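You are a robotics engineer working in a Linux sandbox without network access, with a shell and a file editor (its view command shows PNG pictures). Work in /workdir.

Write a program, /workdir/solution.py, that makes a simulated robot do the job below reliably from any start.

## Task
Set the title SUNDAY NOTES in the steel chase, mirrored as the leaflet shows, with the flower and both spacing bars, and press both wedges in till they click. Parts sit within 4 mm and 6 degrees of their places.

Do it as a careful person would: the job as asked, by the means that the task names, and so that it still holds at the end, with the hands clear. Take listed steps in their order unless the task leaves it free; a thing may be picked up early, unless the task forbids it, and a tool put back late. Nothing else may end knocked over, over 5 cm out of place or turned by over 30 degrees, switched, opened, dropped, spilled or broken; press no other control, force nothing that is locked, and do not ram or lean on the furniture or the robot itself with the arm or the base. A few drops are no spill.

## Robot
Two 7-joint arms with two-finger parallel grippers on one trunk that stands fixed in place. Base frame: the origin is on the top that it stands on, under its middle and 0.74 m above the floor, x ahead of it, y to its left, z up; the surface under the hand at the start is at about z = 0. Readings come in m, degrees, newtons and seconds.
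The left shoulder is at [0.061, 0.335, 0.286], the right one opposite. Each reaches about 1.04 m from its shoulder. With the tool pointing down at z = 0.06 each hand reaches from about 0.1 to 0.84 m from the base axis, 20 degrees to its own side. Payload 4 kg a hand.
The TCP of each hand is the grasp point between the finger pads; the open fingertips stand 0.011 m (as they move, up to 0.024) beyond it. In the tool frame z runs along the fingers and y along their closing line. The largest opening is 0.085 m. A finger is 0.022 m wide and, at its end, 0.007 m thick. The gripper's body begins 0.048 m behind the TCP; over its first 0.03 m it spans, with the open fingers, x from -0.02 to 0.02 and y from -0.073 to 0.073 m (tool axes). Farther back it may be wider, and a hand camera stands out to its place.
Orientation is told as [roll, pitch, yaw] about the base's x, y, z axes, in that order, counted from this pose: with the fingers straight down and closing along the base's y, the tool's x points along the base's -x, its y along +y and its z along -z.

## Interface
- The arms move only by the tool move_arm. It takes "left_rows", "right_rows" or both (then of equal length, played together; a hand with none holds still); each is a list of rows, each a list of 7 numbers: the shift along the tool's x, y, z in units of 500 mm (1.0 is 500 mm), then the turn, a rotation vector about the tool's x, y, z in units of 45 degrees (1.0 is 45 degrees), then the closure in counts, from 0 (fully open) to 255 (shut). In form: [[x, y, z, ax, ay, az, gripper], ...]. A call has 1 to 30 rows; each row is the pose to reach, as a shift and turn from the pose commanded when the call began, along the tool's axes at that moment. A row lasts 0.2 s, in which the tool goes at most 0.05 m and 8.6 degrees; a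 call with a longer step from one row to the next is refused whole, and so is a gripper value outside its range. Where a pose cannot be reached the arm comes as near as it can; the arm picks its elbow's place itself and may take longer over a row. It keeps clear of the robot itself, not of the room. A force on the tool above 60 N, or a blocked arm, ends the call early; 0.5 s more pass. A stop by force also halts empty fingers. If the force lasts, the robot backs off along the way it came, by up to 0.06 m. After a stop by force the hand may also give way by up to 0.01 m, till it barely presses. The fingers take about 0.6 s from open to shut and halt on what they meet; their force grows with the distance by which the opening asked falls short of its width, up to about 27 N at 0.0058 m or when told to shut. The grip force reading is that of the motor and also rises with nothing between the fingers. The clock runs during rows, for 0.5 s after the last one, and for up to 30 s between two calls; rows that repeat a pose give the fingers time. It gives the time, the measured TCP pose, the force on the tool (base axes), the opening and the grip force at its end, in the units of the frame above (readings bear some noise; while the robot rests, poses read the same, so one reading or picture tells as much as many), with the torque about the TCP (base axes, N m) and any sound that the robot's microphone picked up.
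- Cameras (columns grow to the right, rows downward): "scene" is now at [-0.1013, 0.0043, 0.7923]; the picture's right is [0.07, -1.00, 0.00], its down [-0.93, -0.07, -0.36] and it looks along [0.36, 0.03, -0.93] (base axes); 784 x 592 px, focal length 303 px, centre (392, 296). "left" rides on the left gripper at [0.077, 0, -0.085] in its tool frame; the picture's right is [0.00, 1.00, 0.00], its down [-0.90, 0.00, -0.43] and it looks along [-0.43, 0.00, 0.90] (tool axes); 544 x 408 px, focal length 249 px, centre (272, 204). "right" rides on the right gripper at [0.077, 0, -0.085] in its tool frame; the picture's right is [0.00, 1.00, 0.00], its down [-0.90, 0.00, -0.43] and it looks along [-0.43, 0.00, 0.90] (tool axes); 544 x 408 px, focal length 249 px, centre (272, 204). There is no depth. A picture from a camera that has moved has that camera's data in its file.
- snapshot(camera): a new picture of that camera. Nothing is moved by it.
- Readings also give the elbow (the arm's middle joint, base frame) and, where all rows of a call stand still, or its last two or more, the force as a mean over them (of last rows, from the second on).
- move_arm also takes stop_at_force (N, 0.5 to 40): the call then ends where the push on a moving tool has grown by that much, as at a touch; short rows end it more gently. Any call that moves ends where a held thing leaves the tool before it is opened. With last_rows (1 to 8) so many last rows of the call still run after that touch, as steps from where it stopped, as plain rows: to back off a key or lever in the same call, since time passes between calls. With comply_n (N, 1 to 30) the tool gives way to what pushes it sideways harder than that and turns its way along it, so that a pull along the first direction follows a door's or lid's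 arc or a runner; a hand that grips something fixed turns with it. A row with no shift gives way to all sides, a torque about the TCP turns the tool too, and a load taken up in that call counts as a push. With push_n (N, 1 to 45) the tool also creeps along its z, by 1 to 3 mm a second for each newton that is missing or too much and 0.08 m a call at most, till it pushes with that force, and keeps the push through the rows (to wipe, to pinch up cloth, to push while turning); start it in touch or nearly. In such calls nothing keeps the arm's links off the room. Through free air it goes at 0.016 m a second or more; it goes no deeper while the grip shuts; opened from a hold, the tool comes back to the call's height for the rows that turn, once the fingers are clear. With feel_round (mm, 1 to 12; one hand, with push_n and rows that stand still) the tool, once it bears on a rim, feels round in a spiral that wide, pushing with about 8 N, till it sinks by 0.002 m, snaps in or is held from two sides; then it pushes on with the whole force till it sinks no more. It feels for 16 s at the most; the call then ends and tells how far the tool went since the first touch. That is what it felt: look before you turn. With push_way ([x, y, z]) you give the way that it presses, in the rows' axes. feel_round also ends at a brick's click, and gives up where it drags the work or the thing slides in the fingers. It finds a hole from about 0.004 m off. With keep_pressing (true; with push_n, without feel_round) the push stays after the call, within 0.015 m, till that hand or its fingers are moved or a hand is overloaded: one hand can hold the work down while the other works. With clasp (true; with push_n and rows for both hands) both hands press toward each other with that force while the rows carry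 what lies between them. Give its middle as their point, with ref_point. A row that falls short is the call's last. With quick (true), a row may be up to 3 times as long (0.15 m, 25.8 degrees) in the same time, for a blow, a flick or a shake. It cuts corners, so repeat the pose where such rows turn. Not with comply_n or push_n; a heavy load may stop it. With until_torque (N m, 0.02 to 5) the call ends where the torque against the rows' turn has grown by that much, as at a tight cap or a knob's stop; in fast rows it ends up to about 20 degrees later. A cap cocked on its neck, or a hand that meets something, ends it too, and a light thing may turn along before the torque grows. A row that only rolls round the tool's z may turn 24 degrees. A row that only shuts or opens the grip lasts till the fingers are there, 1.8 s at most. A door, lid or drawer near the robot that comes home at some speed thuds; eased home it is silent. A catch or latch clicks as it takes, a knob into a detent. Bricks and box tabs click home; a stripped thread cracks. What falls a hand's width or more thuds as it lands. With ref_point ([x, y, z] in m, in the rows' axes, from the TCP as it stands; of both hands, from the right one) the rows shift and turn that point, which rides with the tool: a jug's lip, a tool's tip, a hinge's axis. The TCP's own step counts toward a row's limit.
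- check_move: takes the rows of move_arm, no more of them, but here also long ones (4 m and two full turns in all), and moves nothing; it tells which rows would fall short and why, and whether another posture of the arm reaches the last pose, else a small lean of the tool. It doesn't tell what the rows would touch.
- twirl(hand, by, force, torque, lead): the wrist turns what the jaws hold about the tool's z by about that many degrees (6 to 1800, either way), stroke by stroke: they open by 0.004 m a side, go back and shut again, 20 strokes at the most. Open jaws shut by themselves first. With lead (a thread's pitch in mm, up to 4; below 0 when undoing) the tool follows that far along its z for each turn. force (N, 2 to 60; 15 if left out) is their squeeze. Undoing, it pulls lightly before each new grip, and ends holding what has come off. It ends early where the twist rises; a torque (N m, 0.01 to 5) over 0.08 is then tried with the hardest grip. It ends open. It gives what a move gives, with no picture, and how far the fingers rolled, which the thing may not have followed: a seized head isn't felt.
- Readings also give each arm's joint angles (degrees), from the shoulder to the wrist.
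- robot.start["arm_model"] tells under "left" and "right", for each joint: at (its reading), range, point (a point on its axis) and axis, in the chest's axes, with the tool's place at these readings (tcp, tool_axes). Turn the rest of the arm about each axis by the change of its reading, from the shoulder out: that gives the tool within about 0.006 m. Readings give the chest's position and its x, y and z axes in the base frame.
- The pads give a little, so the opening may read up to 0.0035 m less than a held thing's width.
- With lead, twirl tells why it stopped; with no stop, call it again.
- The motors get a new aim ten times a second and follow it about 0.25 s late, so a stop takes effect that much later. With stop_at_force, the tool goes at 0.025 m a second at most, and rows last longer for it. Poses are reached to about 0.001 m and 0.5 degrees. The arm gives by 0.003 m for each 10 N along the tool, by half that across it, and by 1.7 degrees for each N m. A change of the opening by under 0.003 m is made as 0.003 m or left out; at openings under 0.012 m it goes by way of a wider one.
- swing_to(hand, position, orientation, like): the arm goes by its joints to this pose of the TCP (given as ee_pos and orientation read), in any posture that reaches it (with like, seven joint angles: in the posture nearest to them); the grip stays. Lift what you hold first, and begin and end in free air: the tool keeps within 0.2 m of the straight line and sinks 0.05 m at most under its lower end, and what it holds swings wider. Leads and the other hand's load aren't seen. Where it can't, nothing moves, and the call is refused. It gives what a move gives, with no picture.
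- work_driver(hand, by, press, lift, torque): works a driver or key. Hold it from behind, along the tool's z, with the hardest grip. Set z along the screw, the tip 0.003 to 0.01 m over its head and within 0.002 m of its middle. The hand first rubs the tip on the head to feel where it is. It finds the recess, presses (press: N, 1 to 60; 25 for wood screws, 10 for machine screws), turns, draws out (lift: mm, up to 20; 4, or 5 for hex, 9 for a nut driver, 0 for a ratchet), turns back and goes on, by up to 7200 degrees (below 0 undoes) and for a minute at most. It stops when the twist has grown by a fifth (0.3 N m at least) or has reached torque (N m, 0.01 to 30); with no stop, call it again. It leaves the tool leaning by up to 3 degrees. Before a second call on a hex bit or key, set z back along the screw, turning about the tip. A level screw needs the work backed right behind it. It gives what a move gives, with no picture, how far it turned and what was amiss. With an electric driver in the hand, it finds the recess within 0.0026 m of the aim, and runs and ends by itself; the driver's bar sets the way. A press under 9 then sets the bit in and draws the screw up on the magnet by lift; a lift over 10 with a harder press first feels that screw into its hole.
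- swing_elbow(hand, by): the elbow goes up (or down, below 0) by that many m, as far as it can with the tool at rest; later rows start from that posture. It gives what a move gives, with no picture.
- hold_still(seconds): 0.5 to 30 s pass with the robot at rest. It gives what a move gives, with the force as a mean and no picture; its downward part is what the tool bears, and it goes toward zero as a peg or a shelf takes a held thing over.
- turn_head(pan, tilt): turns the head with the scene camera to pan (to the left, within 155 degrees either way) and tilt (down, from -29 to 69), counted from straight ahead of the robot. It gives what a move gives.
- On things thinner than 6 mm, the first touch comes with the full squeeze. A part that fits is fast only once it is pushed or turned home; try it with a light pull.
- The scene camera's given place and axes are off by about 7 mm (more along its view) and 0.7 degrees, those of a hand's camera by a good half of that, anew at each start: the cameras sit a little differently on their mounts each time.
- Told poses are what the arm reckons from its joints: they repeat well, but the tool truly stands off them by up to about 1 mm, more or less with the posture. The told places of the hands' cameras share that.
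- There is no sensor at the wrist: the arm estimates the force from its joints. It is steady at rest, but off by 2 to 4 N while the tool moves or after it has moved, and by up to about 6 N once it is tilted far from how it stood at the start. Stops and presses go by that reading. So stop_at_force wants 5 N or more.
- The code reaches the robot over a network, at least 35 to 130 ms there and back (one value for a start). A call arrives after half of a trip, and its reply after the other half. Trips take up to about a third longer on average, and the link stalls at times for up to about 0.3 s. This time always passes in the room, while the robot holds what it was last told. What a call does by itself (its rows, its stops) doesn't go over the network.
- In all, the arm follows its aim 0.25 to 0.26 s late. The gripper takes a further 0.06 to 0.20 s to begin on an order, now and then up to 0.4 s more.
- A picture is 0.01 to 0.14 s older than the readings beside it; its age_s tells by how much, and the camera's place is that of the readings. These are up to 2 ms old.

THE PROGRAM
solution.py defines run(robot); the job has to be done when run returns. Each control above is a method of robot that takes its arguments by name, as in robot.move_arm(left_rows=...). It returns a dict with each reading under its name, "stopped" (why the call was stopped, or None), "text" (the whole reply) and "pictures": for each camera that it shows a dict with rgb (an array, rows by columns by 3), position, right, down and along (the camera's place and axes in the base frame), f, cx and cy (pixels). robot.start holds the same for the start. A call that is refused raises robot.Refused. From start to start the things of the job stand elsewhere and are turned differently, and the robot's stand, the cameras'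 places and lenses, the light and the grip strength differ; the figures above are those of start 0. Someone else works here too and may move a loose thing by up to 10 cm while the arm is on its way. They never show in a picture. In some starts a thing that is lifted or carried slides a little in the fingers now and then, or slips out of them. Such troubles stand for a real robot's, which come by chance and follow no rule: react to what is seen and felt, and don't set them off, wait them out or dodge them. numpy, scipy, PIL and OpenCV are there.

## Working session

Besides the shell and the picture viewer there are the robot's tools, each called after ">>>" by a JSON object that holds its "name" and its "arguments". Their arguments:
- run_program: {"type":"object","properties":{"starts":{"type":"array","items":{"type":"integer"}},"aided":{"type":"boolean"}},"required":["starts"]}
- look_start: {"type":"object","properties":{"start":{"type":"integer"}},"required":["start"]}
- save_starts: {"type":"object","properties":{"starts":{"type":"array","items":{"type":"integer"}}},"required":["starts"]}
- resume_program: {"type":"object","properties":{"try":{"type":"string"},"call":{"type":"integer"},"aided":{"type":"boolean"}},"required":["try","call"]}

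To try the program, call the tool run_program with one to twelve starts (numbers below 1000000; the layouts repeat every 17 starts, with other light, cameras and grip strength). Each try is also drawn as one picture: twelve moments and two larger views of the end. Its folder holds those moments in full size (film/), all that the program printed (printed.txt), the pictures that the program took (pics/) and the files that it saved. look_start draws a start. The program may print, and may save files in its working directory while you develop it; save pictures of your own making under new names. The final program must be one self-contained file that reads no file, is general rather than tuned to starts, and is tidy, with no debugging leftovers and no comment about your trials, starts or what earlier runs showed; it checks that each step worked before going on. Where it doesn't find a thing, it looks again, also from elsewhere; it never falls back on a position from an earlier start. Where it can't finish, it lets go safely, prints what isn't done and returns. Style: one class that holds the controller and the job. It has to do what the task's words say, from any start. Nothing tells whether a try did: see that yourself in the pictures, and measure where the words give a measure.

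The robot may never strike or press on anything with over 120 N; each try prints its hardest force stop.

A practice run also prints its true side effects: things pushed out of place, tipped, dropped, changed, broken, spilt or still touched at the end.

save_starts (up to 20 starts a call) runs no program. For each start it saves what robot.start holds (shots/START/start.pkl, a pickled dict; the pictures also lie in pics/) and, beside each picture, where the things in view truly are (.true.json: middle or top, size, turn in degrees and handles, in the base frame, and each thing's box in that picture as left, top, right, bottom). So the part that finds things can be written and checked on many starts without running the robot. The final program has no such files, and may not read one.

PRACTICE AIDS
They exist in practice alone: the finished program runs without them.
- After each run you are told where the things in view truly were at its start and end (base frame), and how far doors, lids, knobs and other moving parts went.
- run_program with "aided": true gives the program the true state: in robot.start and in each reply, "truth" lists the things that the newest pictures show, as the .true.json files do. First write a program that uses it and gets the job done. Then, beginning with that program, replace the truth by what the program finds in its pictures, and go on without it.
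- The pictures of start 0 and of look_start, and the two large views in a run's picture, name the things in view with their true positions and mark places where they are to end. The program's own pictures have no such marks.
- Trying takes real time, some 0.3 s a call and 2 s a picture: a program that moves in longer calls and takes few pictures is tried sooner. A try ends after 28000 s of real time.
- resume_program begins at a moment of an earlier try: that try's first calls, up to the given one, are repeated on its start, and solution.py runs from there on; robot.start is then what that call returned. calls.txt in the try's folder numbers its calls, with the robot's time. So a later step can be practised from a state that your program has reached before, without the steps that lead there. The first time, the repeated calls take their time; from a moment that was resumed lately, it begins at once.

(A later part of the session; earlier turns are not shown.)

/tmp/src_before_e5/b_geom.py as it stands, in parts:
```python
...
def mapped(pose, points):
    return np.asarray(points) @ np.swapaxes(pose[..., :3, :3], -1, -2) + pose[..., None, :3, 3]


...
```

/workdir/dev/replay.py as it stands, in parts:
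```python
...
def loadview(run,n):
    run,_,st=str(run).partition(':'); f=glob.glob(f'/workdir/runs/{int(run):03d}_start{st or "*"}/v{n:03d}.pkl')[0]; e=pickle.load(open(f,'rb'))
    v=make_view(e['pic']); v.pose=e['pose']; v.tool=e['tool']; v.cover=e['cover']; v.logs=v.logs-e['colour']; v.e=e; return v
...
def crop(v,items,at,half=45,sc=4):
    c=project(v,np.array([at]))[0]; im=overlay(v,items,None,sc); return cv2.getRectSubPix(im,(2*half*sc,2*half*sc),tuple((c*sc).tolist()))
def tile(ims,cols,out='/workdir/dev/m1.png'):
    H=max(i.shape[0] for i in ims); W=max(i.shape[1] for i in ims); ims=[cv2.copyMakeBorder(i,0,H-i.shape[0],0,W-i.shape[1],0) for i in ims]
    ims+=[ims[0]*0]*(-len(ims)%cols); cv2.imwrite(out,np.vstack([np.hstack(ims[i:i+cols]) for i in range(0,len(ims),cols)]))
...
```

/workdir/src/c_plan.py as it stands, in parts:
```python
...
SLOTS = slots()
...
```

```bash
cd /workdir; cat src/h_job.py src/z_run.py; cat dev/drops.py dev/trace.py dev/sum.sh dev/story.sh
```

```text
    # ------------------------------------------------------------ setting

    def seated_parts(self):
        return [Record(kind=kind, pose=self.chase @ slot) for kind, slot in SLOTS[:self.seated]]

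    def measure_load(self, hand, view):
        """Finds how the part lies in the fingers now."""
        load = self.load[hand]
        pose, grip = view.tool @ load.pose, shift(*(inv(load.pose) @ shift(z=0.018))[:3, 3])
        if load.kind == 'bar':
            sigma, starts = np.array([0.0005, 0.0007, 0.0003, 0.005, 0.02, 0.005]), [(0, 0, 0)]
        else:
            sigma = np.array([0.003, 0.0007, 0.001, 0.01, 0.1, 0.01])
            starts = grid((0, -0.003, 0.003), [0], (0, -0.004)) @ pose[:3, :3].T
        pose, share = fit_part([view], load.kind, pose, sigma, (), starts, grip)
        flipped = pose @ turn('x', 180)
        if load.kind == 'wedge' and fit_part([view], 'wedge', flipped, sigma, (), starts)[1] > share + 0.1:
            load.pose = inv(view.tool) @ flipped
            raise RuntimeError('the wedge is upside down')
        if share < 0.45:
            raise RuntimeError(f'the {load.kind} has shifted in the hand')
        load.pose = inv(view.tool) @ pose

    def guide(self, hand, poses, slack=0.003):
        """Moves the load gently through some poses; it may meet something only that near to one of them."""
        for tool in poses @ inv(self.load[hand].pose):
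            stopped = self.move(hand, [tool], step=0.003, stop_at_force=15)
            self.check_grip(hand)
            if stopped and apart(tool, self.tool(hand))[0] > slack:
                raise RuntimeError(stopped)

    def feel(self, hand, seat, goal):
        """Moves the load towards a pose in a slot's frame till it meets something, and returns its pose there."""
        load = self.load[hand]
        stopped = self.move(hand, [seat @ goal @ inv(load.pose)], step=0.001, stop_at_force=8)
        pose = inv(seat) @ self.tool(hand) @ load.pose
        self.check_grip(hand)
        if not (stopped or apart(pose, goal)[0] > 0.0015) or apart(pose, goal)[0] > 0.007:
            raise RuntimeError(f'the {load.kind} does not touch where it should')
        return pose

    def lay_bar(self, hand, seat):
        """Lines a bar up against the letters, lowers its free end, feels for the rim with it and lowers the other."""
        self.guide(hand, seat @ np.array([slanted(-4, -4, 26, 26), slanted(-4, -4, 16, 16), slanted(-4, -2, 16, 16)]))
        touch = self.feel(hand, seat, slanted(-4, 3.5, 16, 16) @ turn('z', 0.5))
        seat = seat @ shift(y=touch[1, 3] - 0.0006) @ turn('z', yaw_of(touch))
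        self.guide(hand, seat @ np.array([slanted(-4, 0, 16, 16), slanted(-4, 0, 16, 0), slanted(-2, 0, 15, 0)]))
        touch = self.feel(hand, seat, slanted(5, 0, 15, 0))
        self.guide(hand, seat @ shift(x=touch[0, 3] - 0.0005) @ way_in('bar')[-1:])

    def set_part(self, hand):
        """Carries the load into the next slot, and checks that it sits there."""
        kind, slot = SLOTS[self.seated]
        load, way = self.load[hand], way_in(kind)
        tools = self.chase @ slot @ way @ inv(load.pose)
        if not self.travel(hand, tools[0], tools[-1:]):
            raise RuntimeError(f'no way to the slot of the {kind}')
        self.check_grip(hand)
        view = self.view(hand)
        self.measure_load(hand, view)
        self.chase = self.fit_chase(view, self.chases[hand], 0.0002, [(view.tool @ load.pose, HALF_SIZES[kind], 0.001)])
        seat = self.chase @ slot
        if kind == 'bar':
            self.lay_bar(hand, seat)
        else:
            self.guide(hand, seat @ way[1:], 0.009 if kind == 'wedge' else 0.003)
        part = self.let_go(hand, 0.005)
        if kind == 'wedge':
            return self.drive_in(hand, part)
        self.move(hand, [shift(z=0.025) @ self.aim[hand]])
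        if not self.sits(self.view(hand), self.seated):
            raise RuntimeError(f'the {kind} does not sit in its place')
        return self.count_in(part)

    def drive_in(self, hand, wedge):
        """Presses the wedge that stands in the next slot, harder each time, till it has clicked."""
        for force in (20, 28, 36):
            self.press(hand, self.chase @ SLOTS[self.seated][1] @ shift(z=HALF_SIZES['wedge'][2]), force)
            if self.clicked:
                self.move(hand, [shift(z=0.025) @ self.aim[hand]])
                return self.count_in(wedge)
        raise RuntimeError('the wedge does not click')

    def count_in(self, part):
        """Notes that a part sits in the next slot. A full row is to be inspected before its bar goes in."""
        self.forget(part)
        self.seated, self.detours, self.clicked = self.seated + 1, 0, False
        self.in_doubt |= self.seated < len(SLOTS) and SLOTS[self.seated][0] == 'bar'

    def press(self, hand, spot, force):
        """Presses straight down on a spot with the lowest edge of the shut fingers, and lifts them again."""
        rot = self.aim[hand][:3, :3]
        tool = frame(rot, spot[:3, 3]) @ shift(0.009 * np.clip(rot[2, 0] / 0.08, -1, 1), 0, -tip_reach(0.012))
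        self.go(hand, [shift(z=0.015) @ tool])
        self.set_opening(hand, 0)
        self.move(hand, [shift(z=-0.002) @ tool], step=0.002, stop_at_force=8)
        self.call('move_arm', **self.rows(hand, [self.aim[hand]] * 6), push_n=force, push_way=(-rot[2]).tolist())
        self.call('move_arm', **self.rows(hand, between(self.aim[hand], shift(z=0.035) @ self.aim[hand], 7)))
        self.aim[hand] = self.tool(hand)

    def sits(self, view, index):
        """Whether a view shows a part in its slot."""
        kind, seat = SLOTS[index][0], self.chase @ SLOTS[index][1]
        others = [part for place, part in enumerate(self.seated_parts()) if place != index]
        boxes = [*boxes_of(others), *self.rim_boxes()]
        if kind not in OUTLINES:
            inset = HALF_SIZES[kind] - (0.003, 0.003, 0)
            top = mapped(seat, inset * grid(*[np.linspace(-1, 1, 20)] * 2, [1]))
            coloured = sample(tone(view, colour_of(kind)), project(view, top[visible(view, top, boxes)])) > 0.5
            return coloured.sum() > 0.9 * len(coloured)
        pose, share = fit_part([view], kind, seat, looseness(seat, 0.002, 0.03), boxes)
        return share > 0.45 and near(seat, pose, 0.0035, 5) and sign_match(view, kind, pose) > 0.5

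    def inspect(self):
        """Looks over the chase. Blocks that do not show in their places are set anew, unless a bar has shut them in."""
        self.in_doubt, self.astray = False, [index for index in range(self.seated) if SLOTS[index][0] in OUTLINES]
        for distances in ((0.18, 0.22), (0.15,), (0.25,)):
            view = self.astray and self.look_at('bar', self.chase @ shift(z=RIM), distances, list(self.chases))
            if view:
                self.chase = self.fit_chase(view, self.chase, 0.002)
                self.astray = [index for index in self.astray if not self.sits(view, index)]
                for kind, slot in SLOTS[self.seated:self.seated + 1]:
                    if kind == 'wedge' and self.sits(view, self.seated):
                        self.parts.append(Record(**{**vars(loose(kind, self.chase @ slot)), 'sure': True}))
        open_row = [index for index in self.astray if all(kind != 'bar' for kind, _ in SLOTS[index:self.seated])]
        if open_row:
            self.parts += [loose(part.kind, part.pose) for part in self.seated_parts()[open_row[0]:]]
            self.seated, self.astray = open_row[0], []

    # ------------------------------------------------------------ the job

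    def choose(self, kind):
        """A loose part of a kind, or a block that lies so that its sign does not show."""
        for _ in chain([None], self.searches()):
            while True:
                sure = [part for part in self.parts if part.sure and part.kind == kind]
                vague = [part for part in self.parts if not part.sure and part.looks < 3
                         and colour_of(part.kind) == colour_of(kind)]
                sure.sort(key=lambda part: (part.fails, not face_up(part), apart(self.chase, part.pose)[0]))
                if sure and not (sure[0].fails and vague):
                    return sure[0]
                if not vague:
                    break
                here = next((self.aim[hand] for hand in self.busy), self.chase)
                self.examine(min(vague, key=lambda part: (part.looks, part.kind != kind, apart(here, part.pose)[0])))
            for part in self.parts:
                if part.sure and part.kind == 'block' and kind in OUTLINES:
                    return part
        self.mishaps += MOST_MISHAPS // 2
        raise RuntimeError(f'the {kind} is nowhere to be seen')

    def searches(self):
        yield self.survey()
        yield from self.comb()

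    def options(self, part, due):
        """Lists of holds for a part, the best first, each with whether the part is to stay low on its way.

        A part that is due is set, and one that is not face up is rolled; else it goes to a handier spot first.
        """
        verdicts = {}

        def handy(pose):
            key = tuple(np.round(pose[:3], 3).ravel() + 0.0)
            if key not in verdicts:
                verdicts[key] = self.handy(part, pose)
            return verdicts[key]

        def onward():
            if face_up(part):
                return self.setting_holds(part, part.pose) if due else []
            return self.turning_holds(part, part.pose, handy)

        yield onward(), True
        if self.detours < 2 or not due:
            yield self.shifting_holds(part, part.pose, False, handy), True
        yield onward(), False
        yield self.shifting_holds(part, part.pose, False, handy), False
        if not face_up(part):
            yield self.turning_holds(part, part.pose), False
        yield self.shifting_holds(part, part.pose, False), False

    def advance(self):
        """Does the next thing that has to be done: clears the chase, or brings the next part nearer to its slot."""
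        kind, slot = SLOTS[self.seated]
        bed = [(self.chase, (*OUTSIDE, 1), 0)]
        strays = [part for part in self.parts if gap(corners_of(part.kind, part.pose), 0, bed) < 0.008
                  and (part.sure or part.looks < 3)]
        if self.in_doubt and not strays:
            return self.inspect()
        part = min(strays, key=lambda stray: (stray.fails, stray.kind == kind)) if strays else self.choose(kind)
        if not part.sure or (part.quality < CLOSE_LOOK and not face_up(part) and part.looks < 2):
            return self.examine(part)
        placed = part.kind == kind and any(near(self.chase @ slot, twin, 0.003, 4) for twin in twins(kind, part.pose))
        if placed and kind != 'wedge':
            return self.count_in(part)
        for holds, low in self.options(part, part.kind == kind and len(strays) < 2):
            hold = self.approach(part, holds, low)
            if hold:
                break
        else:
            vars(part).update(vars(loose(part.kind, part.pose)), fails=part.fails + 1)
            raise RuntimeError(f'no hand can take the {part.kind}')
        if placed and hold.purpose == 'set':
            return self.drive_in(hold.hand, part)
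        if not self.take(part, hold):
            return None
        if hold.purpose == 'set':
            return self.set_part(hold.hand)
        if hold.purpose == 'tip':
            return self.tip_over(hold.hand, part.pose @ hold.grasp.tipped)
        self.detours += not strays and hold.purpose == 'move'
        return self.put_aside(hold.hand, hold.rest, hold.spots)

    def recover(self):
        """After a mishap: gets the hand clear and empty, and notes where a lost part may lie."""
        for hand in self.busy:
            load = self.load[hand]
            self.in_doubt |= bool(norm((self.aim[hand] - self.chase)[:2, 3]) < 0.15)
            if load and not self.holding(hand):
                pose = resting(load.kind, np.eye(4), (self.aim[hand] @ load.pose)[:3, 3])
                self.parts.append(loose(load.kind, pose))
                self.load[hand] = None
                self.set_opening(hand, max(load.width, self.state[hand + '_grip_width']) + 0.008)
            self.move(hand, [raised(self.aim[hand], self.shape(hand))], step=0.015)
            if self.load[hand]:
                up = (self.aim[hand] @ load.pose @ QUARTER_TURNS)[:, 2, 2]
                self.put_aside(hand, QUARTER_TURNS[up.argmax()])

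    def get_bearings(self):
        """Finds the chase and the leaflet, calibrates the cameras and looks over the table."""
        pictures = self.robot.start['pictures']
        if not self.scan(pictures['scene']):
            for hand in HANDS:
                self.move(hand, [shift(-0.1, -0.1 * self.arms[hand].side, 0.05) @ self.aim[hand]], stop_at_force=15)
                self.resting[hand] = self.joints(hand)
            if not self.scan():
                raise RuntimeError('the chase is nowhere to be seen')
        for hand in HANDS:
            self.view(hand, pictures[hand])
        for hand in HANDS:
            self.park(hand)
        self.scan()
        hands = sorted(HANDS, key=lambda hand: -self.toil(hand, self.chase @ shift(z=0.1) @ FINGERS_DOWN))
        views = [view for view in map(self.sight_chase, hands) if view]
        if not views:
            raise RuntimeError('neither hand finds the chase')
        correction = self.chase @ inv(self.scene_chase)
        self.leaflet, self.overview.pose = correction @ self.leaflet, correction @ self.overview.pose
        for view in (self.overview, *views):
            self.notice(view)

    def attempt(self, step, *arguments):
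        """Runs a step and tells if it went well."""
        try:
            step(*arguments)
            return True
        except (RuntimeError, self.robot.Refused) as trouble:
            print('Trouble:', trouble)
            self.mishaps += 1
            return False

    def wind_up(self, hand):
        """Leaves an arm empty and clear of the work."""
        if self.load[hand]:
            self.move(hand, [shift(z=-self.aim[hand][2, 3]) @ self.aim[hand]], step=0.005, stop_at_force=8)
            self.let_go(hand, 0.016)
        if self.chase is not None and not self.attempt(self.park, hand):
            self.move(hand, [raised(self.aim[hand], self.shape(hand), 0.12)], stop_at_force=15)

    def work(self):
        if self.attempt(self.get_bearings):
            for _ in range(MOST_STEPS):
                if self.seated < len(SLOTS) and self.mishaps < MOST_MISHAPS and not self.attempt(self.advance):
                    while not self.attempt(self.recover) and self.mishaps < MOST_MISHAPS:
                        continue
            if not any(self.load.values()):
                self.attempt(self.inspect)
        for hand in sorted(HANDS, key=lambda hand: not self.load[hand]):
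            self.attempt(self.wind_up, hand)
        undone = [NAMES.get(kind, kind) for index, (kind, _) in enumerate(SLOTS)
                  if index >= self.seated or index in self.astray]
        print('Not set: ' + ', '.join(undone) if undone else 'The title is set, and both wedges have clicked.')


def run(robot):
    Typesetter(robot).work()
# lets parts fall on purpose, near the chase
RATE,ONLY=0.5,None
class Dropper(Dev):
    doom=None; drops=0; dropped=None
    def take(self,part,hold):
        self.doom=None; r=super().take(part,hold)
        if self.dropped is None: self.dropped=[]; self.rng=np.random.default_rng(int(1e4*self.robot.start['pictures']['scene']['rgb'].mean()))
        rate=RATE*(1.8 if part.kind in ('bar','wedge') else 0.8)
        if r and hold.purpose=='set' and self.dropped.count(self.seated)<1 and self.rng.random()<rate and (ONLY is None or self.seated in ONLY):
            self.doom=self.rng.uniform(0.012,0.075) if self.rng.random()<0.85 else 0.004
        return r
    def call(self,name,**k):
        h=next((x for x in HANDS if x+'_rows' in k and self.load[x]),None)
        if name=='move_arm' and h and self.doom and self.seated<16:
            rows=np.array(k[h+'_rows']); P=self.aim[h]@nudge(rows[:,:6]*([0.5]*3+[np.pi/4]*3))@self.load[h].pose
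            d=norm((P-self.chase@SLOTS[self.seated][1])[:,:2,3],axis=1); hit=np.flatnonzero(d<self.doom)
            if len(hit):
                i=hit[0]; rows=rows[:i+2].tolist(); self.doom=None; self.dropped.append(self.seated); self.mishaps-=1
                self.opening[h]=self.load[h].width+0.012; c=int(255*(1-self.opening[h]/FULL_OPENING))
                rows=[[*r[:6],c if j>=i else 255] for j,r in enumerate(rows)]; rows+=[rows[-1]]
                super().call(name,**{h+'_rows':rows}); t=self.robot.snapshot(camera=h).get('truth') or []
                t=[x for x in t if TN.get(x['name'])==self.load[h].kind]; t=min(t,key=lambda x:norm(x['centre']-P[i,:3,3]),default=None)
                log(self.t(),'DROP',self.load[h].kind,'from',self.rel(P[i]),'to',t and (self.rel(shift(*t['centre'])),'tilt %.0f'%t['tilt']))
                return 'dropped'
        return super().call(name,**k)
    def attempt(self,step,*a):
        global print
        p=print; print=lambda *a,**k: None if 'dropped' in str(a) else __import__('builtins').print(*a,**k)
        return super().attempt(step,*a)
DEV=Dropper
MOST_STEPS=130
import pickle, time, traceback, os
np.set_printoptions(suppress=True,linewidth=200,precision=1)
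TN={'letter %s block'%k.lower():k for k in WIDTHS}; TN.update({'flower block':'*','spacing bar':'bar','locking wedge':'wedge'})
LOG=open('trace.txt','w')
def log(*a): print(*a,file=LOG,flush=True)
LAST=[0]
def fit_part(*a,_f=fit_part,**k):
    LAST[0]=_f(*a,**k); return LAST[0]
class Dev(Typesetter):
    n=0; views=[]; clicks=0
    def t(self): return '%4.0f'%self.state['time_s']
    def call(self,name,**k):
        r=super().call(name,**k)
        extra={key:v for key,v in self.state.items() if 'hear' in key}
        if 'push_n' in k: h=[x for x in HANDS if x+'_rows' in k][0]; log(self.t(),'   push',k.get('push_n'),'z %.1f'%(1e3*self.state[h+'_ee_pos'][2]),np.array(self.state[h+'_force']))
        if r or extra: log(self.t(),'   !',name,(r or '')[:70],extra or '')
        self.clicks+='snap' in str(extra)
        for key in extra: del self.state[key]
        return r
    def view(self,camera,picture=None):
        v=super().view(camera,picture)
        if picture is None: self.n+=1; picture=self.state['pictures'][camera]
        v.n=self.n
        pickle.dump(dict(pic=picture,pose=v.pose,tool=getattr(v,'tool',None),cover=v.cover,colour=self.colours[camera],chase=self.chase,leaflet=self.leaflet,seated=self.seated,parts=self.parts,load=self.load,camera=camera),open('v%03d.pkl'%self.n,'wb'))
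        return v
    def rel(self,pose): return (inv(self.chase)@pose)[:3,3]*1e3
    def notice(self,view):
        super().notice(view); log(self.t(),'  v%d:'%view.n,' '.join(p.kind+('' if p.sure else '?') for p in self.parts))
    def examine(self,part):
        log(self.t(),'examine',part.kind,self.rel(part.pose),part.looks); super().examine(part)
    def puzzle_out(self,part,view):
        super().puzzle_out(part,view); log(self.t(),'  PUZZLE v%d'%self.n,part.kind,part.sure,self.rel(part.pose),np.round(part.pose[2,:3],2).tolist())
    def swing(self,hand,stops):
        t=self.state['time_s']; super().swing(hand,stops); log(self.t(),'  swing','LOADED' if self.load[hand] else '',hand,'%.0f s'%(self.state['time_s']-t))
    def take(self,part,hold):
        g=hold.pose@hold.grasp.pose
        log(self.t(),'take',part.kind,hold.hand,self.rel(part.pose),hold.purpose.upper(),'lean %.0f cost %.1f'%(np.degrees(np.arccos(min(1,-g[2,2]))),hold.cost))
        r=super().take(part,hold)
        log(self.t(),'  taken',r,'v%d'%self.n,part.pose[:3,3]*1e3,'tilt %.1f'%np.degrees(np.arccos(min(1,np.abs(part.pose[2,:3]).max()))),'width %.1f'%(1e3*self.state[hold.hand+'_grip_width'])); return r
    def put_aside(self,hand,*a):
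        super().put_aside(hand,*a); log(self.t(),'  put aside',self.rel(self.parts[-1].pose))
    def measure_load(self,hand,view):
        a=self.load[hand].pose; super().measure_load(hand,view); o=offset(a,self.load[hand].pose); log(self.t(),'  v%d load moved'%view.n,o[:3]*1e3,np.degrees(o[3:]))
    def fit_chase(self,view,pose,*b):
        r=super().fit_chase(view,pose,*b); o=offset(pose,r); log(self.t(),'  v%d chase'%view.n,o[:3]*1e3,'%.2f'%np.degrees(o[5])); return r
    def move(self,hand,corners,*a,**k):
        r=super().move(hand,corners,*a,**k); l=self.load[hand]
        if r and 'short' in r: log('     short:',offset(corners[-1],self.tool(hand))[:3]*1e3,self.joints(hand),np.array(self.state[hand+'_force']),[(k,str(v)[:150]) for k,v in self.state.items() if k not in self.robot.start and not any(w in k for w in ('taken','allow','mean','stopped in'))])
        if l and k.get('stop_at_force')==15 and l.kind in ('bar','wedge'):
            o=offset(self.chase@SLOTS[self.seated][1],self.tool(hand)@l.pose); log(self.t(),'    at',o[:3]*1e3,np.degrees(o[3:]),'force',np.array(self.state[hand+'_force'])@self.chase[:3,:3])
        return r
    def let_go(self,hand,spare):
        f=np.array(self.state[hand+'_force']); p=super().let_go(hand,spare); o=offset(self.chase@SLOTS[self.seated][1],p.pose)
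        if norm(o[:3])<0.02: log(self.t(),'  let go',o[:3]*1e3,np.degrees(o[3:]),'force',f@self.chase[:3,:3])
        return p
    def inspect(self):
        self.quiet=[]; n=self.seated; super().inspect(); q=np.array(self.quiet or [[0]*4]); self.quiet=None
        log(self.t(),'inspect v%d'%self.n,n,'->',self.seated,self.astray,'worst mm %.1f yaw %.1f'%tuple(q[:,:2].max(0)),'share %.2f match %.2f'%tuple(q[:,2:].min(0)))
    def feel(self,hand,seat,goal):
        r=super().feel(hand,seat,goal); log(self.t(),'    felt',r[:3,3]*1e3,'%.2f'%yaw_of(r),'force',np.array(self.state[hand+'_force'])@self.chase[:3,:3]); return r
    quiet=None
    def sits(self,view,index):
        kind,slot=SLOTS[index]; r=super().sits(view,index); p,s=LAST[0]
        if kind not in OUTLINES: log(self.t(),'  v%d sits'%view.n,kind,r); return r
        if self.quiet is not None: o=offset(self.chase@slot,p); self.quiet.append((1e3*norm(o[:3]),abs(np.degrees(o[5])),s,sign_match(view,kind,p))); return r
        o=offset(self.chase@slot,p); log(self.t(),'  v%d sits'%view.n,kind,r,o[:3]*1e3,np.degrees(o[3:]),round(s,2),'%.2f'%sign_match(view,kind,p) if kind in OUTLINES else ''); return r
    def attempt(self,step,*a):
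        def s(*a):
            try: step(*a)
            except (RuntimeError,self.robot.Refused):
                log(self.t(),'TROUBLE',traceback.format_exc().splitlines()[-1][:90],[l.split()[-1] for l in traceback.format_exc().splitlines() if l.startswith('  File')][1:]); raise
        return super().attempt(s,*a)
DEV=Dev
def run(robot):
    d=DEV(robot)
    try: d.work()
    except Exception: log(traceback.format_exc()); print(traceback.format_exc()[-600:])
    T=robot.snapshot(camera='scene').get('truth') or []; E=[]
    for k,s in SLOTS[:d.seated]:
        P=d.chase@s; c=[t for t in T if TN.get(t['name'])==k]
        if c:
            t=min(c,key=lambda t:norm(t['centre']-P[:3,3])); sym=180 if k in REVERSIBLE else 360
            E.append((1e3*norm(t['centre']-P[:3,3]),abs((t['yaw']-yaw_of(P)+sym/2)%sym-sym/2),t['tilt']))
    print('truth of',len(E),'worst mm/yaw/tilt',np.max(E,0) if E else '','clicks',d.clicks)
    print('seated',d.seated,'time',d.t(),'pictures',d.n,'cpu %.0f'%time.process_time())
#!/bin/bash
# compact story of a run: dev/sum.sh runs/NNN_startS [all]
for r in "$@"; do echo "== $r"; grep -E 'TROUBLE|short:|LOADED|taken False|False \[|Error|!' $r/trace.txt | grep -v "heard': 'snap" | sed 's/RuntimeError: //; s/; the comm.*\[/ [/; s/stopped in row [0-9]* //' | cut -c1-${W:-170} | head -${N:-12}; done
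#!/bin/bash
# what came of each drop
for r in "$@"; do echo "== $r"; awk '/DROP/{d=1} d&&/DROP|TROUBLE|PUZZLE| take |taken False|inspect|Error/{if($0!~/dropped/)print} d&&/sits .* True|snap/{d=0}' $r/trace.txt | sed 's/RuntimeError: //; s/; the comm.*\[/ [/; s/  */ /g; s/array//g; s/ cost.*//; s/worst mm.*//' | cut -c1-${W:-130} | head -${N:-60}; done
```

```bash
cd /workdir; ls runs | tail -30; grep -n "" runs/023_start18/trace.txt | awk -F: '$1>0' | grep -nE "take bar" | head; cat dev/replay.py dev/cr.py dev/t21.py dev/t22.py dev/lib.py | head -150
```

```text
017_start9
018_start9
019_start0
019_start2
019_start4
019_start5
020_start0
020_start1
020_start3
020_start6
020_start7
020_start8
021_start0
021_start3
021_start6
021_start7
022_start10
022_start11
022_start12
022_start13
022_start14
022_start15
022_start16
022_start9
023_start18
023_start20
023_start27
023_start31
117_start12
118_start12
110:110: 389 take bar left [ 95.1 143.8   8.4] SET lean 0 cost 0.9
119:119: 416 take bar left [-55.9  94.3   7.2] SET lean 0 cost 1.2
122:122: 421 take bar left [-255.6  157.1    6.8] SET lean 0 cost 0.8
146:146: 466 take bar left [2.6 5.6 8.4] SET lean 20 cost 1.8
151:151: 479 take bar left [1.6 5.6 8.6] SET lean 20 cost 2.4
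160:160: 503 take bar right [2.4 5.6 8.4] SET lean 20 cost 2.9
exec(open('/workdir/dev/lib.py').read())
def loadview(run,n):
    run,_,st=str(run).partition(':'); f=glob.glob(f'/workdir/runs/{int(run):03d}_start{st or "*"}/v{n:03d}.pkl')[0]; e=pickle.load(open(f,'rb'))
    v=make_view(e['pic']); v.pose=e['pose']; v.tool=e['tool']; v.cover=e['cover']; v.logs=v.logs-e['colour']; v.e=e; return v
def overlay(v,items=(),chase=None,sc=1):
    im=cv2.resize(v.e['pic']['rgb'][...,::-1].copy(),None,fx=sc,fy=sc,interpolation=cv2.INTER_CUBIC)
    for kind,pose in items:
        for n,p,w in part_edges(kind)(v,pose):
            q=mapped(pose,p); s=visible(v,q); draw(im,v,q[s],(0,255,0),sc); draw(im,v,q[~s],(255,0,255),sc)
    if chase is not None:
        for n,p,w in chase_edges(v,chase): draw(im,v,mapped(chase,p),(0,255,255),sc)
    return im
def crop(v,items,at,half=45,sc=4):
    c=project(v,np.array([at]))[0]; im=overlay(v,items,None,sc); return cv2.getRectSubPix(im,(2*half*sc,2*half*sc),tuple((c*sc).tolist()))
def tile(ims,cols,out='/workdir/dev/m1.png'):
    H=max(i.shape[0] for i in ims); W=max(i.shape[1] for i in ims); ims=[cv2.copyMakeBorder(i,0,H-i.shape[0],0,W-i.shape[1],0) for i in ims]
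    ims+=[ims[0]*0]*(-len(ims)%cols); cv2.imwrite(out,np.vstack([np.hstack(ims[i:i+cols]) for i in range(0,len(ims),cols)]))
if __name__=='__main__' and sys.argv[0].endswith('replay.py'):
    run=sys.argv[1]; ims=[]
    for n in sys.argv[2:]:
        v=loadview(run,int(n)); items=[(p.kind,p.pose) for p in v.e['parts']]
        l=v.e['load'].get(v.e['camera'])
        if l: items.append((l.kind,v.tool@l.pose))
        im=overlay(v,items,v.e['chase']); cv2.putText(im,'v'+n,(3,14),0,0.5,(0,255,255)); ims.append(im)
    tile(ims,min(3,len(ims)))
# cr.py RUN:START,x,y,v,v,... ... : crops with the parts as believed after each picture
exec(open('/workdir/dev/replay.py').read())
ims=[]
for a in sys.argv[1:]:
    run,x,y,*ns=a.split(',')
    for n in map(int,ns):
        v=loadview(run,n); P=mapped(v.e['chase'],[(float(x)/1e3,float(y)/1e3,0.015)])[0]
        try: parts=loadview(run,n+1).e['parts']
        except IndexError: parts=[]
        parts=[p for p in parts if norm(p.pose[:3,3]-P)<0.05]; bar=any(p.kind=='bar' for p in parts)
        im=crop(v,[(p.kind,p.pose) for p in parts],P,*([132,1] if bar else [44,3])); im=np.uint8(255*(im/255)**0.8)
        cv2.putText(im,'%s v%d %s'%(run,n,' '.join(p.kind+'?'*(not p.sure) for p in parts)),(3,14),0,0.5,(0,255,255)); ims.append(im)
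tile(ims,6)
# t21.py RUN:START x y v... : hypotheses near a place (chase frame, mm)
exec(open('/workdir/dev/replay.py').read())
_j=judged; LOGJ=[]
def judged(view,kind,pose,boxes):
    r=_j(view,kind,pose,boxes); r.cover=overlap(view,kind,r.pose,boxes) if kind=='block' else 0; r.share=LS[0]; LOGJ.append(r); return r
_f=fit_part; LS=[0]
def fit_part(*a,**k):
    r=_f(*a,**k); LS[0]=r[1]; return r
run=sys.argv[1]; at=np.array(sys.argv[2:4],float)/1e3; ims=[]
for n in map(int,sys.argv[4:]):
    v=loadview(run,n); LOGJ.clear(); ch=v.e['chase']; P=mapped(ch,[(*at,0.012)])[0]
    known=[Record(kind=k,pose=ch@s) for k,s in SLOTS[:v.e['seated']]]
    out=[p for p in find_parts(v,ch,[],known) if norm(p.pose[:3,3]-P)<0.04]
    print(run,n,'->',[(p.kind,bool(p.sure),int(p.quality),int(np.abs(p.pose[2,:3]).argmax())) for p in out])
    for r in sorted([r for r in LOGJ if norm(r.pose[:3,3]-P)<0.04],key=lambda r:-r.merit)[:5]: print('    ',r.kind,np.round(r.pose[2,:3],2),np.round((inv(ch)@r.pose)[:3,3]*1e3,1),'merit %.2f share %.2f cover %.2f'%(r.merit,r.share,r.cover),'fits'*int(r.fits))
    ims.append(crop(v,[(p.kind,p.pose) for p in out],P,*([110,2] if any(p.kind=='bar' for p in out) else [50,4])))
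tile(ims,4)
# flat or on its side: two-view shares at every take of a bar
exec(open('/workdir/dev/replay.py').read())
import re
for d in sorted(glob.glob('/workdir/runs/02[12]_start*')):
    T=open(d+'/trace.txt').read().splitlines(); run=d.split('/')[-1].replace('_start',':'); out=[]
    for i,l in enumerate(T):
        if ' take bar' in l and 'taken' in T[i+2]:
            n=int(re.search(r' v(\d+)',T[i+2]).group(1)); m=int(re.search(r'v(\d+)',T[i+1]).group(1))
            if n==m: continue
            V=[loadview(run,m),loadview(run,n)]; e=V[1].e
            p=min((p for p in e['parts'] if p.kind=='bar'),key=lambda p:norm(p.pose[:3,3]-V[1].tool[:3,3]))
            flat=p.pose if p.pose[2,2]>0.7 else max(p.pose@turn('x',90),p.pose@turn('x',-90),key=lambda q:q[2,2]); r=[]
            for q in (flat,flat@turn('x',90)):
                q=fit_part(V,'bar',q,looseness(q,0.004,0.15))[0]
                q,s=fit_part(V,'bar',levelled('bar',q),looseness(q,0.004,1e-4)); r.append('%.2f z%.1f'%(s,q[2,3]*1e3))
            out.append('/'.join(r))
    print(run,' | '.join(out[:14]))
import pickle, json, glob, sys, time
for f in sorted(glob.glob('/workdir/src/[a-d]_*.py')): exec(compile(open(f).read(),f,'exec'))
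np.set_printoptions(suppress=True,linewidth=170,precision=4)
def shot(s): return pickle.load(open(f'/workdir/shots/{s}/start.pkl','rb'))
def draw(im,view,pts,col=(0,255,0),sc=1):
    for p in project(view,pts): cv2.circle(im,tuple(np.round((p+0.5)*sc-0.5).astype(int).tolist()),1 if sc>1 else 0,col,-1)
```

```bash
cd /workdir; sed -n 108,165p runs/023_start18/trace.txt | cut -c1-200; ls runs/023_start18 runs/023_start18/film | head -30 | tr '\n' ' '; grep -n "lay\|at \[" runs/022_start9/trace.txt | head -24
```

```text
 383   v56 chase [ 0.1 -0.4  0.4] -0.10
 383 inspect v56 6 -> 6 [] worst mm 3.2 yaw 2.2 share 0.89 match 0.88
 389 take bar left [ 95.1 143.8   8.4] SET lean 0 cost 0.9
 389   v57: wedge wedge * E T O N S bar bar block?
 396   taken True v58 [449.9 -50.3   7.7] tilt 0.0 width 18.0
 400 DROP bar from [-25.2  28.5  52.4] to (array([-56.7,  93.8,   8.4]), 'tilt 90')
 402 examine bar [-3.9  5.6  8.9] 0
 405   v59: wedge wedge * E T O N S bar block? bar
 408   v60 chase [ 0.2 -0.2  0.2] -0.01
 411   v61 chase [-0.1  0.3  0. ] 0.03
 411 inspect v61 6 -> 6 [] worst mm 4.5 yaw 2.2 share 0.46 match 0.75
 416 take bar left [-55.9  94.3   7.2] SET lean 0 cost 1.2
 416   v62: wedge wedge * E T O N S bar bar
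 417   taken False v63 [398.5 105.1   8.1] tilt 0.0 width 34.0
 421 take bar left [-255.6  157.1    6.8] SET lean 0 cost 0.8
 421   v64: wedge wedge * E T O N S bar bar?
 428   taken True v65 [461.  303.6   8.2] tilt 0.0 width 18.0
 432   v66 load moved [-0.5  0.  -3. ] [-0.   2.3  0.1]
 432   v66 chase [0.1 0.6 0.1] -0.01
 433     at [-4.5 -3.9 26.4] [ 0.1 -0.   0.2] force [ 1.6 -0.8 -1.6]
 435     at [-5.  -3.6 18.9] [ 0.2 -0.2  0.2] force [-1.8 -1.7  6.1]
 435     at [-4.5 -3.1 18.3] [ 0.1 -0.1 -0. ] force [-0.8 -3.6  5.8]
 437     felt [-4.1  2.1 18.5] 0.37 force [-1.8 -3.1  6.9]
 438     at [-4.   2.  18.5] [ 0.2 -0.2  0.5] force [-1.5 -1.   6. ]
 439     at [-4.1  2.3 11.6] [0.4 5.6 0.5] force [-2.4  0.7  9.4]
 439     at [-3.5  2.4 10.7] [0.4 5.8 0.6] force [-4.6 -0.2  9.9]
 441     felt [ 2.5  0.5 10.6] 0.21 force [-6.4 -1.8 10.8]
 443     at [2.  1.9 7.2] [0.1 2.2 0.4] force [-3.4  1.7  9.4]
 446   let go [2.  1.9 7.2] [0.1 2.2 0.4] force [-3.4  1.7  9.4]
 447   v67 sits bar False
 447 TROUBLE RuntimeError: the bar does not sit in its place ['advance', 'set_part']
 447 examine bar [ 2.  11.6 18.2] 0
 452   v68: wedge wedge * E T O N S bar? bar
 452 TROUBLE RuntimeError: no hand can take the bar ['advance']
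 456 examine bar [-6.2  5.6  8.2] 0
 459   v69: wedge wedge * E T O N S bar? bar
 459 examine bar [-88.8  80.7   7.5] 0
 462   v70: wedge wedge * E T O N S bar? bar
 466 take bar left [2.6 5.6 8.4] SET lean 20 cost 1.8
 466   v71: wedge wedge * E T O N S bar bar
 468   taken False v72 [309.7  46.7   8.8] tilt 0.0 width 34.4
 468 examine bar [2.6 5.6 8.4] 1
 472   v73: wedge wedge * E T O N S bar bar
 479 take bar left [1.6 5.6 8.6] SET lean 20 cost 2.4
 479   v74: wedge wedge * E T O N S bar bar
 480   taken False v75 [309.7  47.8   9. ] tilt 0.0 width 33.6
 480 examine bar [1.6 5.6 8.6] 2
 485   v76: wedge wedge * E T O N S bar bar
 485 TROUBLE RuntimeError: no hand can take the bar ['advance']
 488 examine bar [-2.1  4.9 12.9] 0
 491   v77: wedge wedge * E T O N S bar bar block?
 498   swing  left 5 s
 503 take bar right [2.4 5.6 8.4] SET lean 20 cost 2.9
 503   v78: wedge wedge * E T O N S bar bar
 505   taken False v79 [309.8  47.    8.8] tilt 0.0 width 34.4
 505 examine bar [2.4 5.6 8.4] 1
 509   v80: wedge wedge * E T O N S bar bar
 509 TROUBLE RuntimeError: no hand can take the bar ['advance']
runs/023_start18: calls.txt film film.png pics printed.txt solution.py trace.txt v000.pkl v001.pkl v002.pkl v003.pkl v004.pkl v005.pkl v006.pkl v007.pkl v008.pkl v009.pkl v010.pkl v011.pkl v012.pkl v013.pkl v014.pkl v015.pkl v016.pkl v017.pkl v018.pkl v019.pkl v020.pkl v021.pkl 
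```

```bash
cd /workdir; cat > dev/t23.py <<'E'
exec(open('/workdir/dev/replay.py').read())
run=sys.argv[1]; ims=[]
for n in sys.argv[2:]:
    v=loadview(run,int(n)); ch=v.e['chase']
    im=crop(v,[(k,ch@s) for k,s in SLOTS[:v.e['seated']]][-2:],mapped(ch,[(-0.02,0.02,0.02)])[0],130,2); im=np.uint8(255*(im/255)**0.8); cv2.putText(im,'v'+n,(3,14),0,0.5,(0,255,255)); ims.append(im)
tile(ims,3)
E
python dev/t23.py 23:18 56 61 66 67 68 70
```

```text
(no output)
```

View /workdir/dev/m1.png

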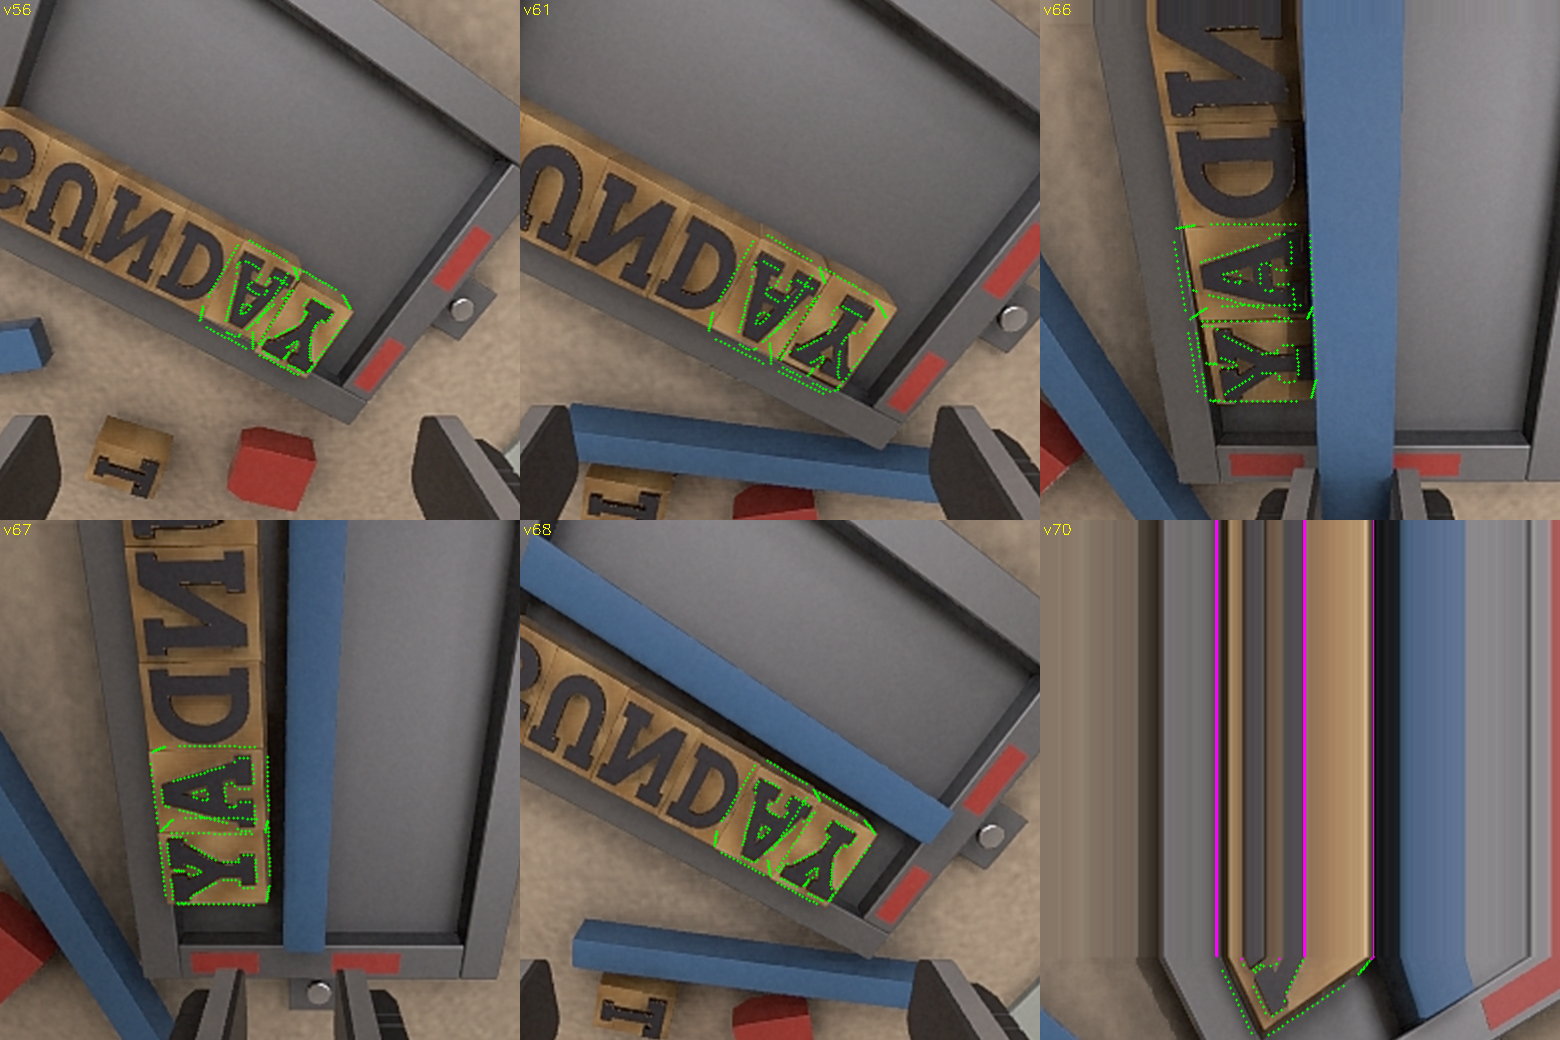

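```bash
cd /workdir; cat dev/ed.py; grep -h " at \[" runs/022_start*/trace.txt | awk '{gsub(/[\[\]]/," "); print $3,$4,$5}' | awk '$3>14 && $3<20 {print $3}' | sort -n | uniq -c | tr '\n' ' '; echo; grep -h "felt" runs/022_start*/trace.txt | cut -c1-90 | head -20
```

```text
def sub(p,*pairs):
    p=p if p.startswith('/') else '/workdir/'+p
    s=open(p).read()
    for a,b in zip(pairs[::2],pairs[1::2]):
        assert a in s,(p,a); s=s.replace(a,b)
    open(p,'w').write(s)
def cut(p,start,end,new):
    p='/workdir/'+p; s=open(p).read(); a=s.index(start); b=s.index(end,a) if end else len(s); open(p,'w').write(s[:a]+new+s[b:])
      1 14.7       1 14.8       1 14.9       2 15.2       1 15.3       6 15.5       3 15.6       8 15.7       4 15.8       3 15.9       4 16.       5 16.1       3 16.2       2 16.3       2 16.5       2 16.8 
 281     felt [-4.   0.1 15.9] -0.09 force [ 2.8 -7.3  0.2]
 286     felt [1.6 0.3 7.8] -0.00 force [-5.2 -3.   0.9]
 510     felt [-4.2  0.3 16. ] -0.07 force [ 0.1 -7.   2.6]
 515     felt [0.8 0.2 7.1] -0.10 force [-5.1 -0.2  2.7]
 279     felt [-4.1 -0.3 15.7] 0.25 force [ 1.  -5.   1.8]
 284     felt [1.  0.  7.6] 0.10 force [-5.5  0.6  1.2]
 567     felt [-4.5 -0.3 16.1] 0.10 force [ 0.3 -4.7 -0.9]
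 572     felt [0.7 0.1 9.5] 0.10 force [-5.  -0.7  1.2]
 296     felt [-3.9  0.6 14.9] 0.12 force [-0.7 -3.5  2.2]
 301     felt [ 0.  -0.1  6.4] 0.30 force [-1.9 -0.5  1.7]
 540     felt [-4.2  0.4 15.7] -0.04 force [-0.1 -3.3  1.4]
 544     felt [0.9 0.  5.8] 0.40 force [-8.2  0.1  2.7]
 264     felt [-4.5 -0.  16.3] 0.18 force [ 1.3 -4.6  0.8]
 268     felt [ 0.8 -0.2  7.9] -0.00 force [-5.5  0.5 -1.6]
 519     felt [-4.6  0.4 16.3] 0.02 force [-0.5 -4.5 -0.4]
 523     felt [ 0.7 -0.6  7.5] 0.10 force [-7.1  0.4 -1.6]
 266     felt [-4.3 -0.1 14.9] -0.10 force [-3.4 -4.1  1.9]
 271     felt [ 0.2 -0.9  8.3] 0.00 force [-8.1  0.8 -0.4]
1304     felt [-4.3  0.5 16.1] 0.09 force [-0.7 -4.8  2.1]
1309     felt [ 3.7 -0.3  8.5] -0.00 force [-3.4 -0.6  1.6]
```

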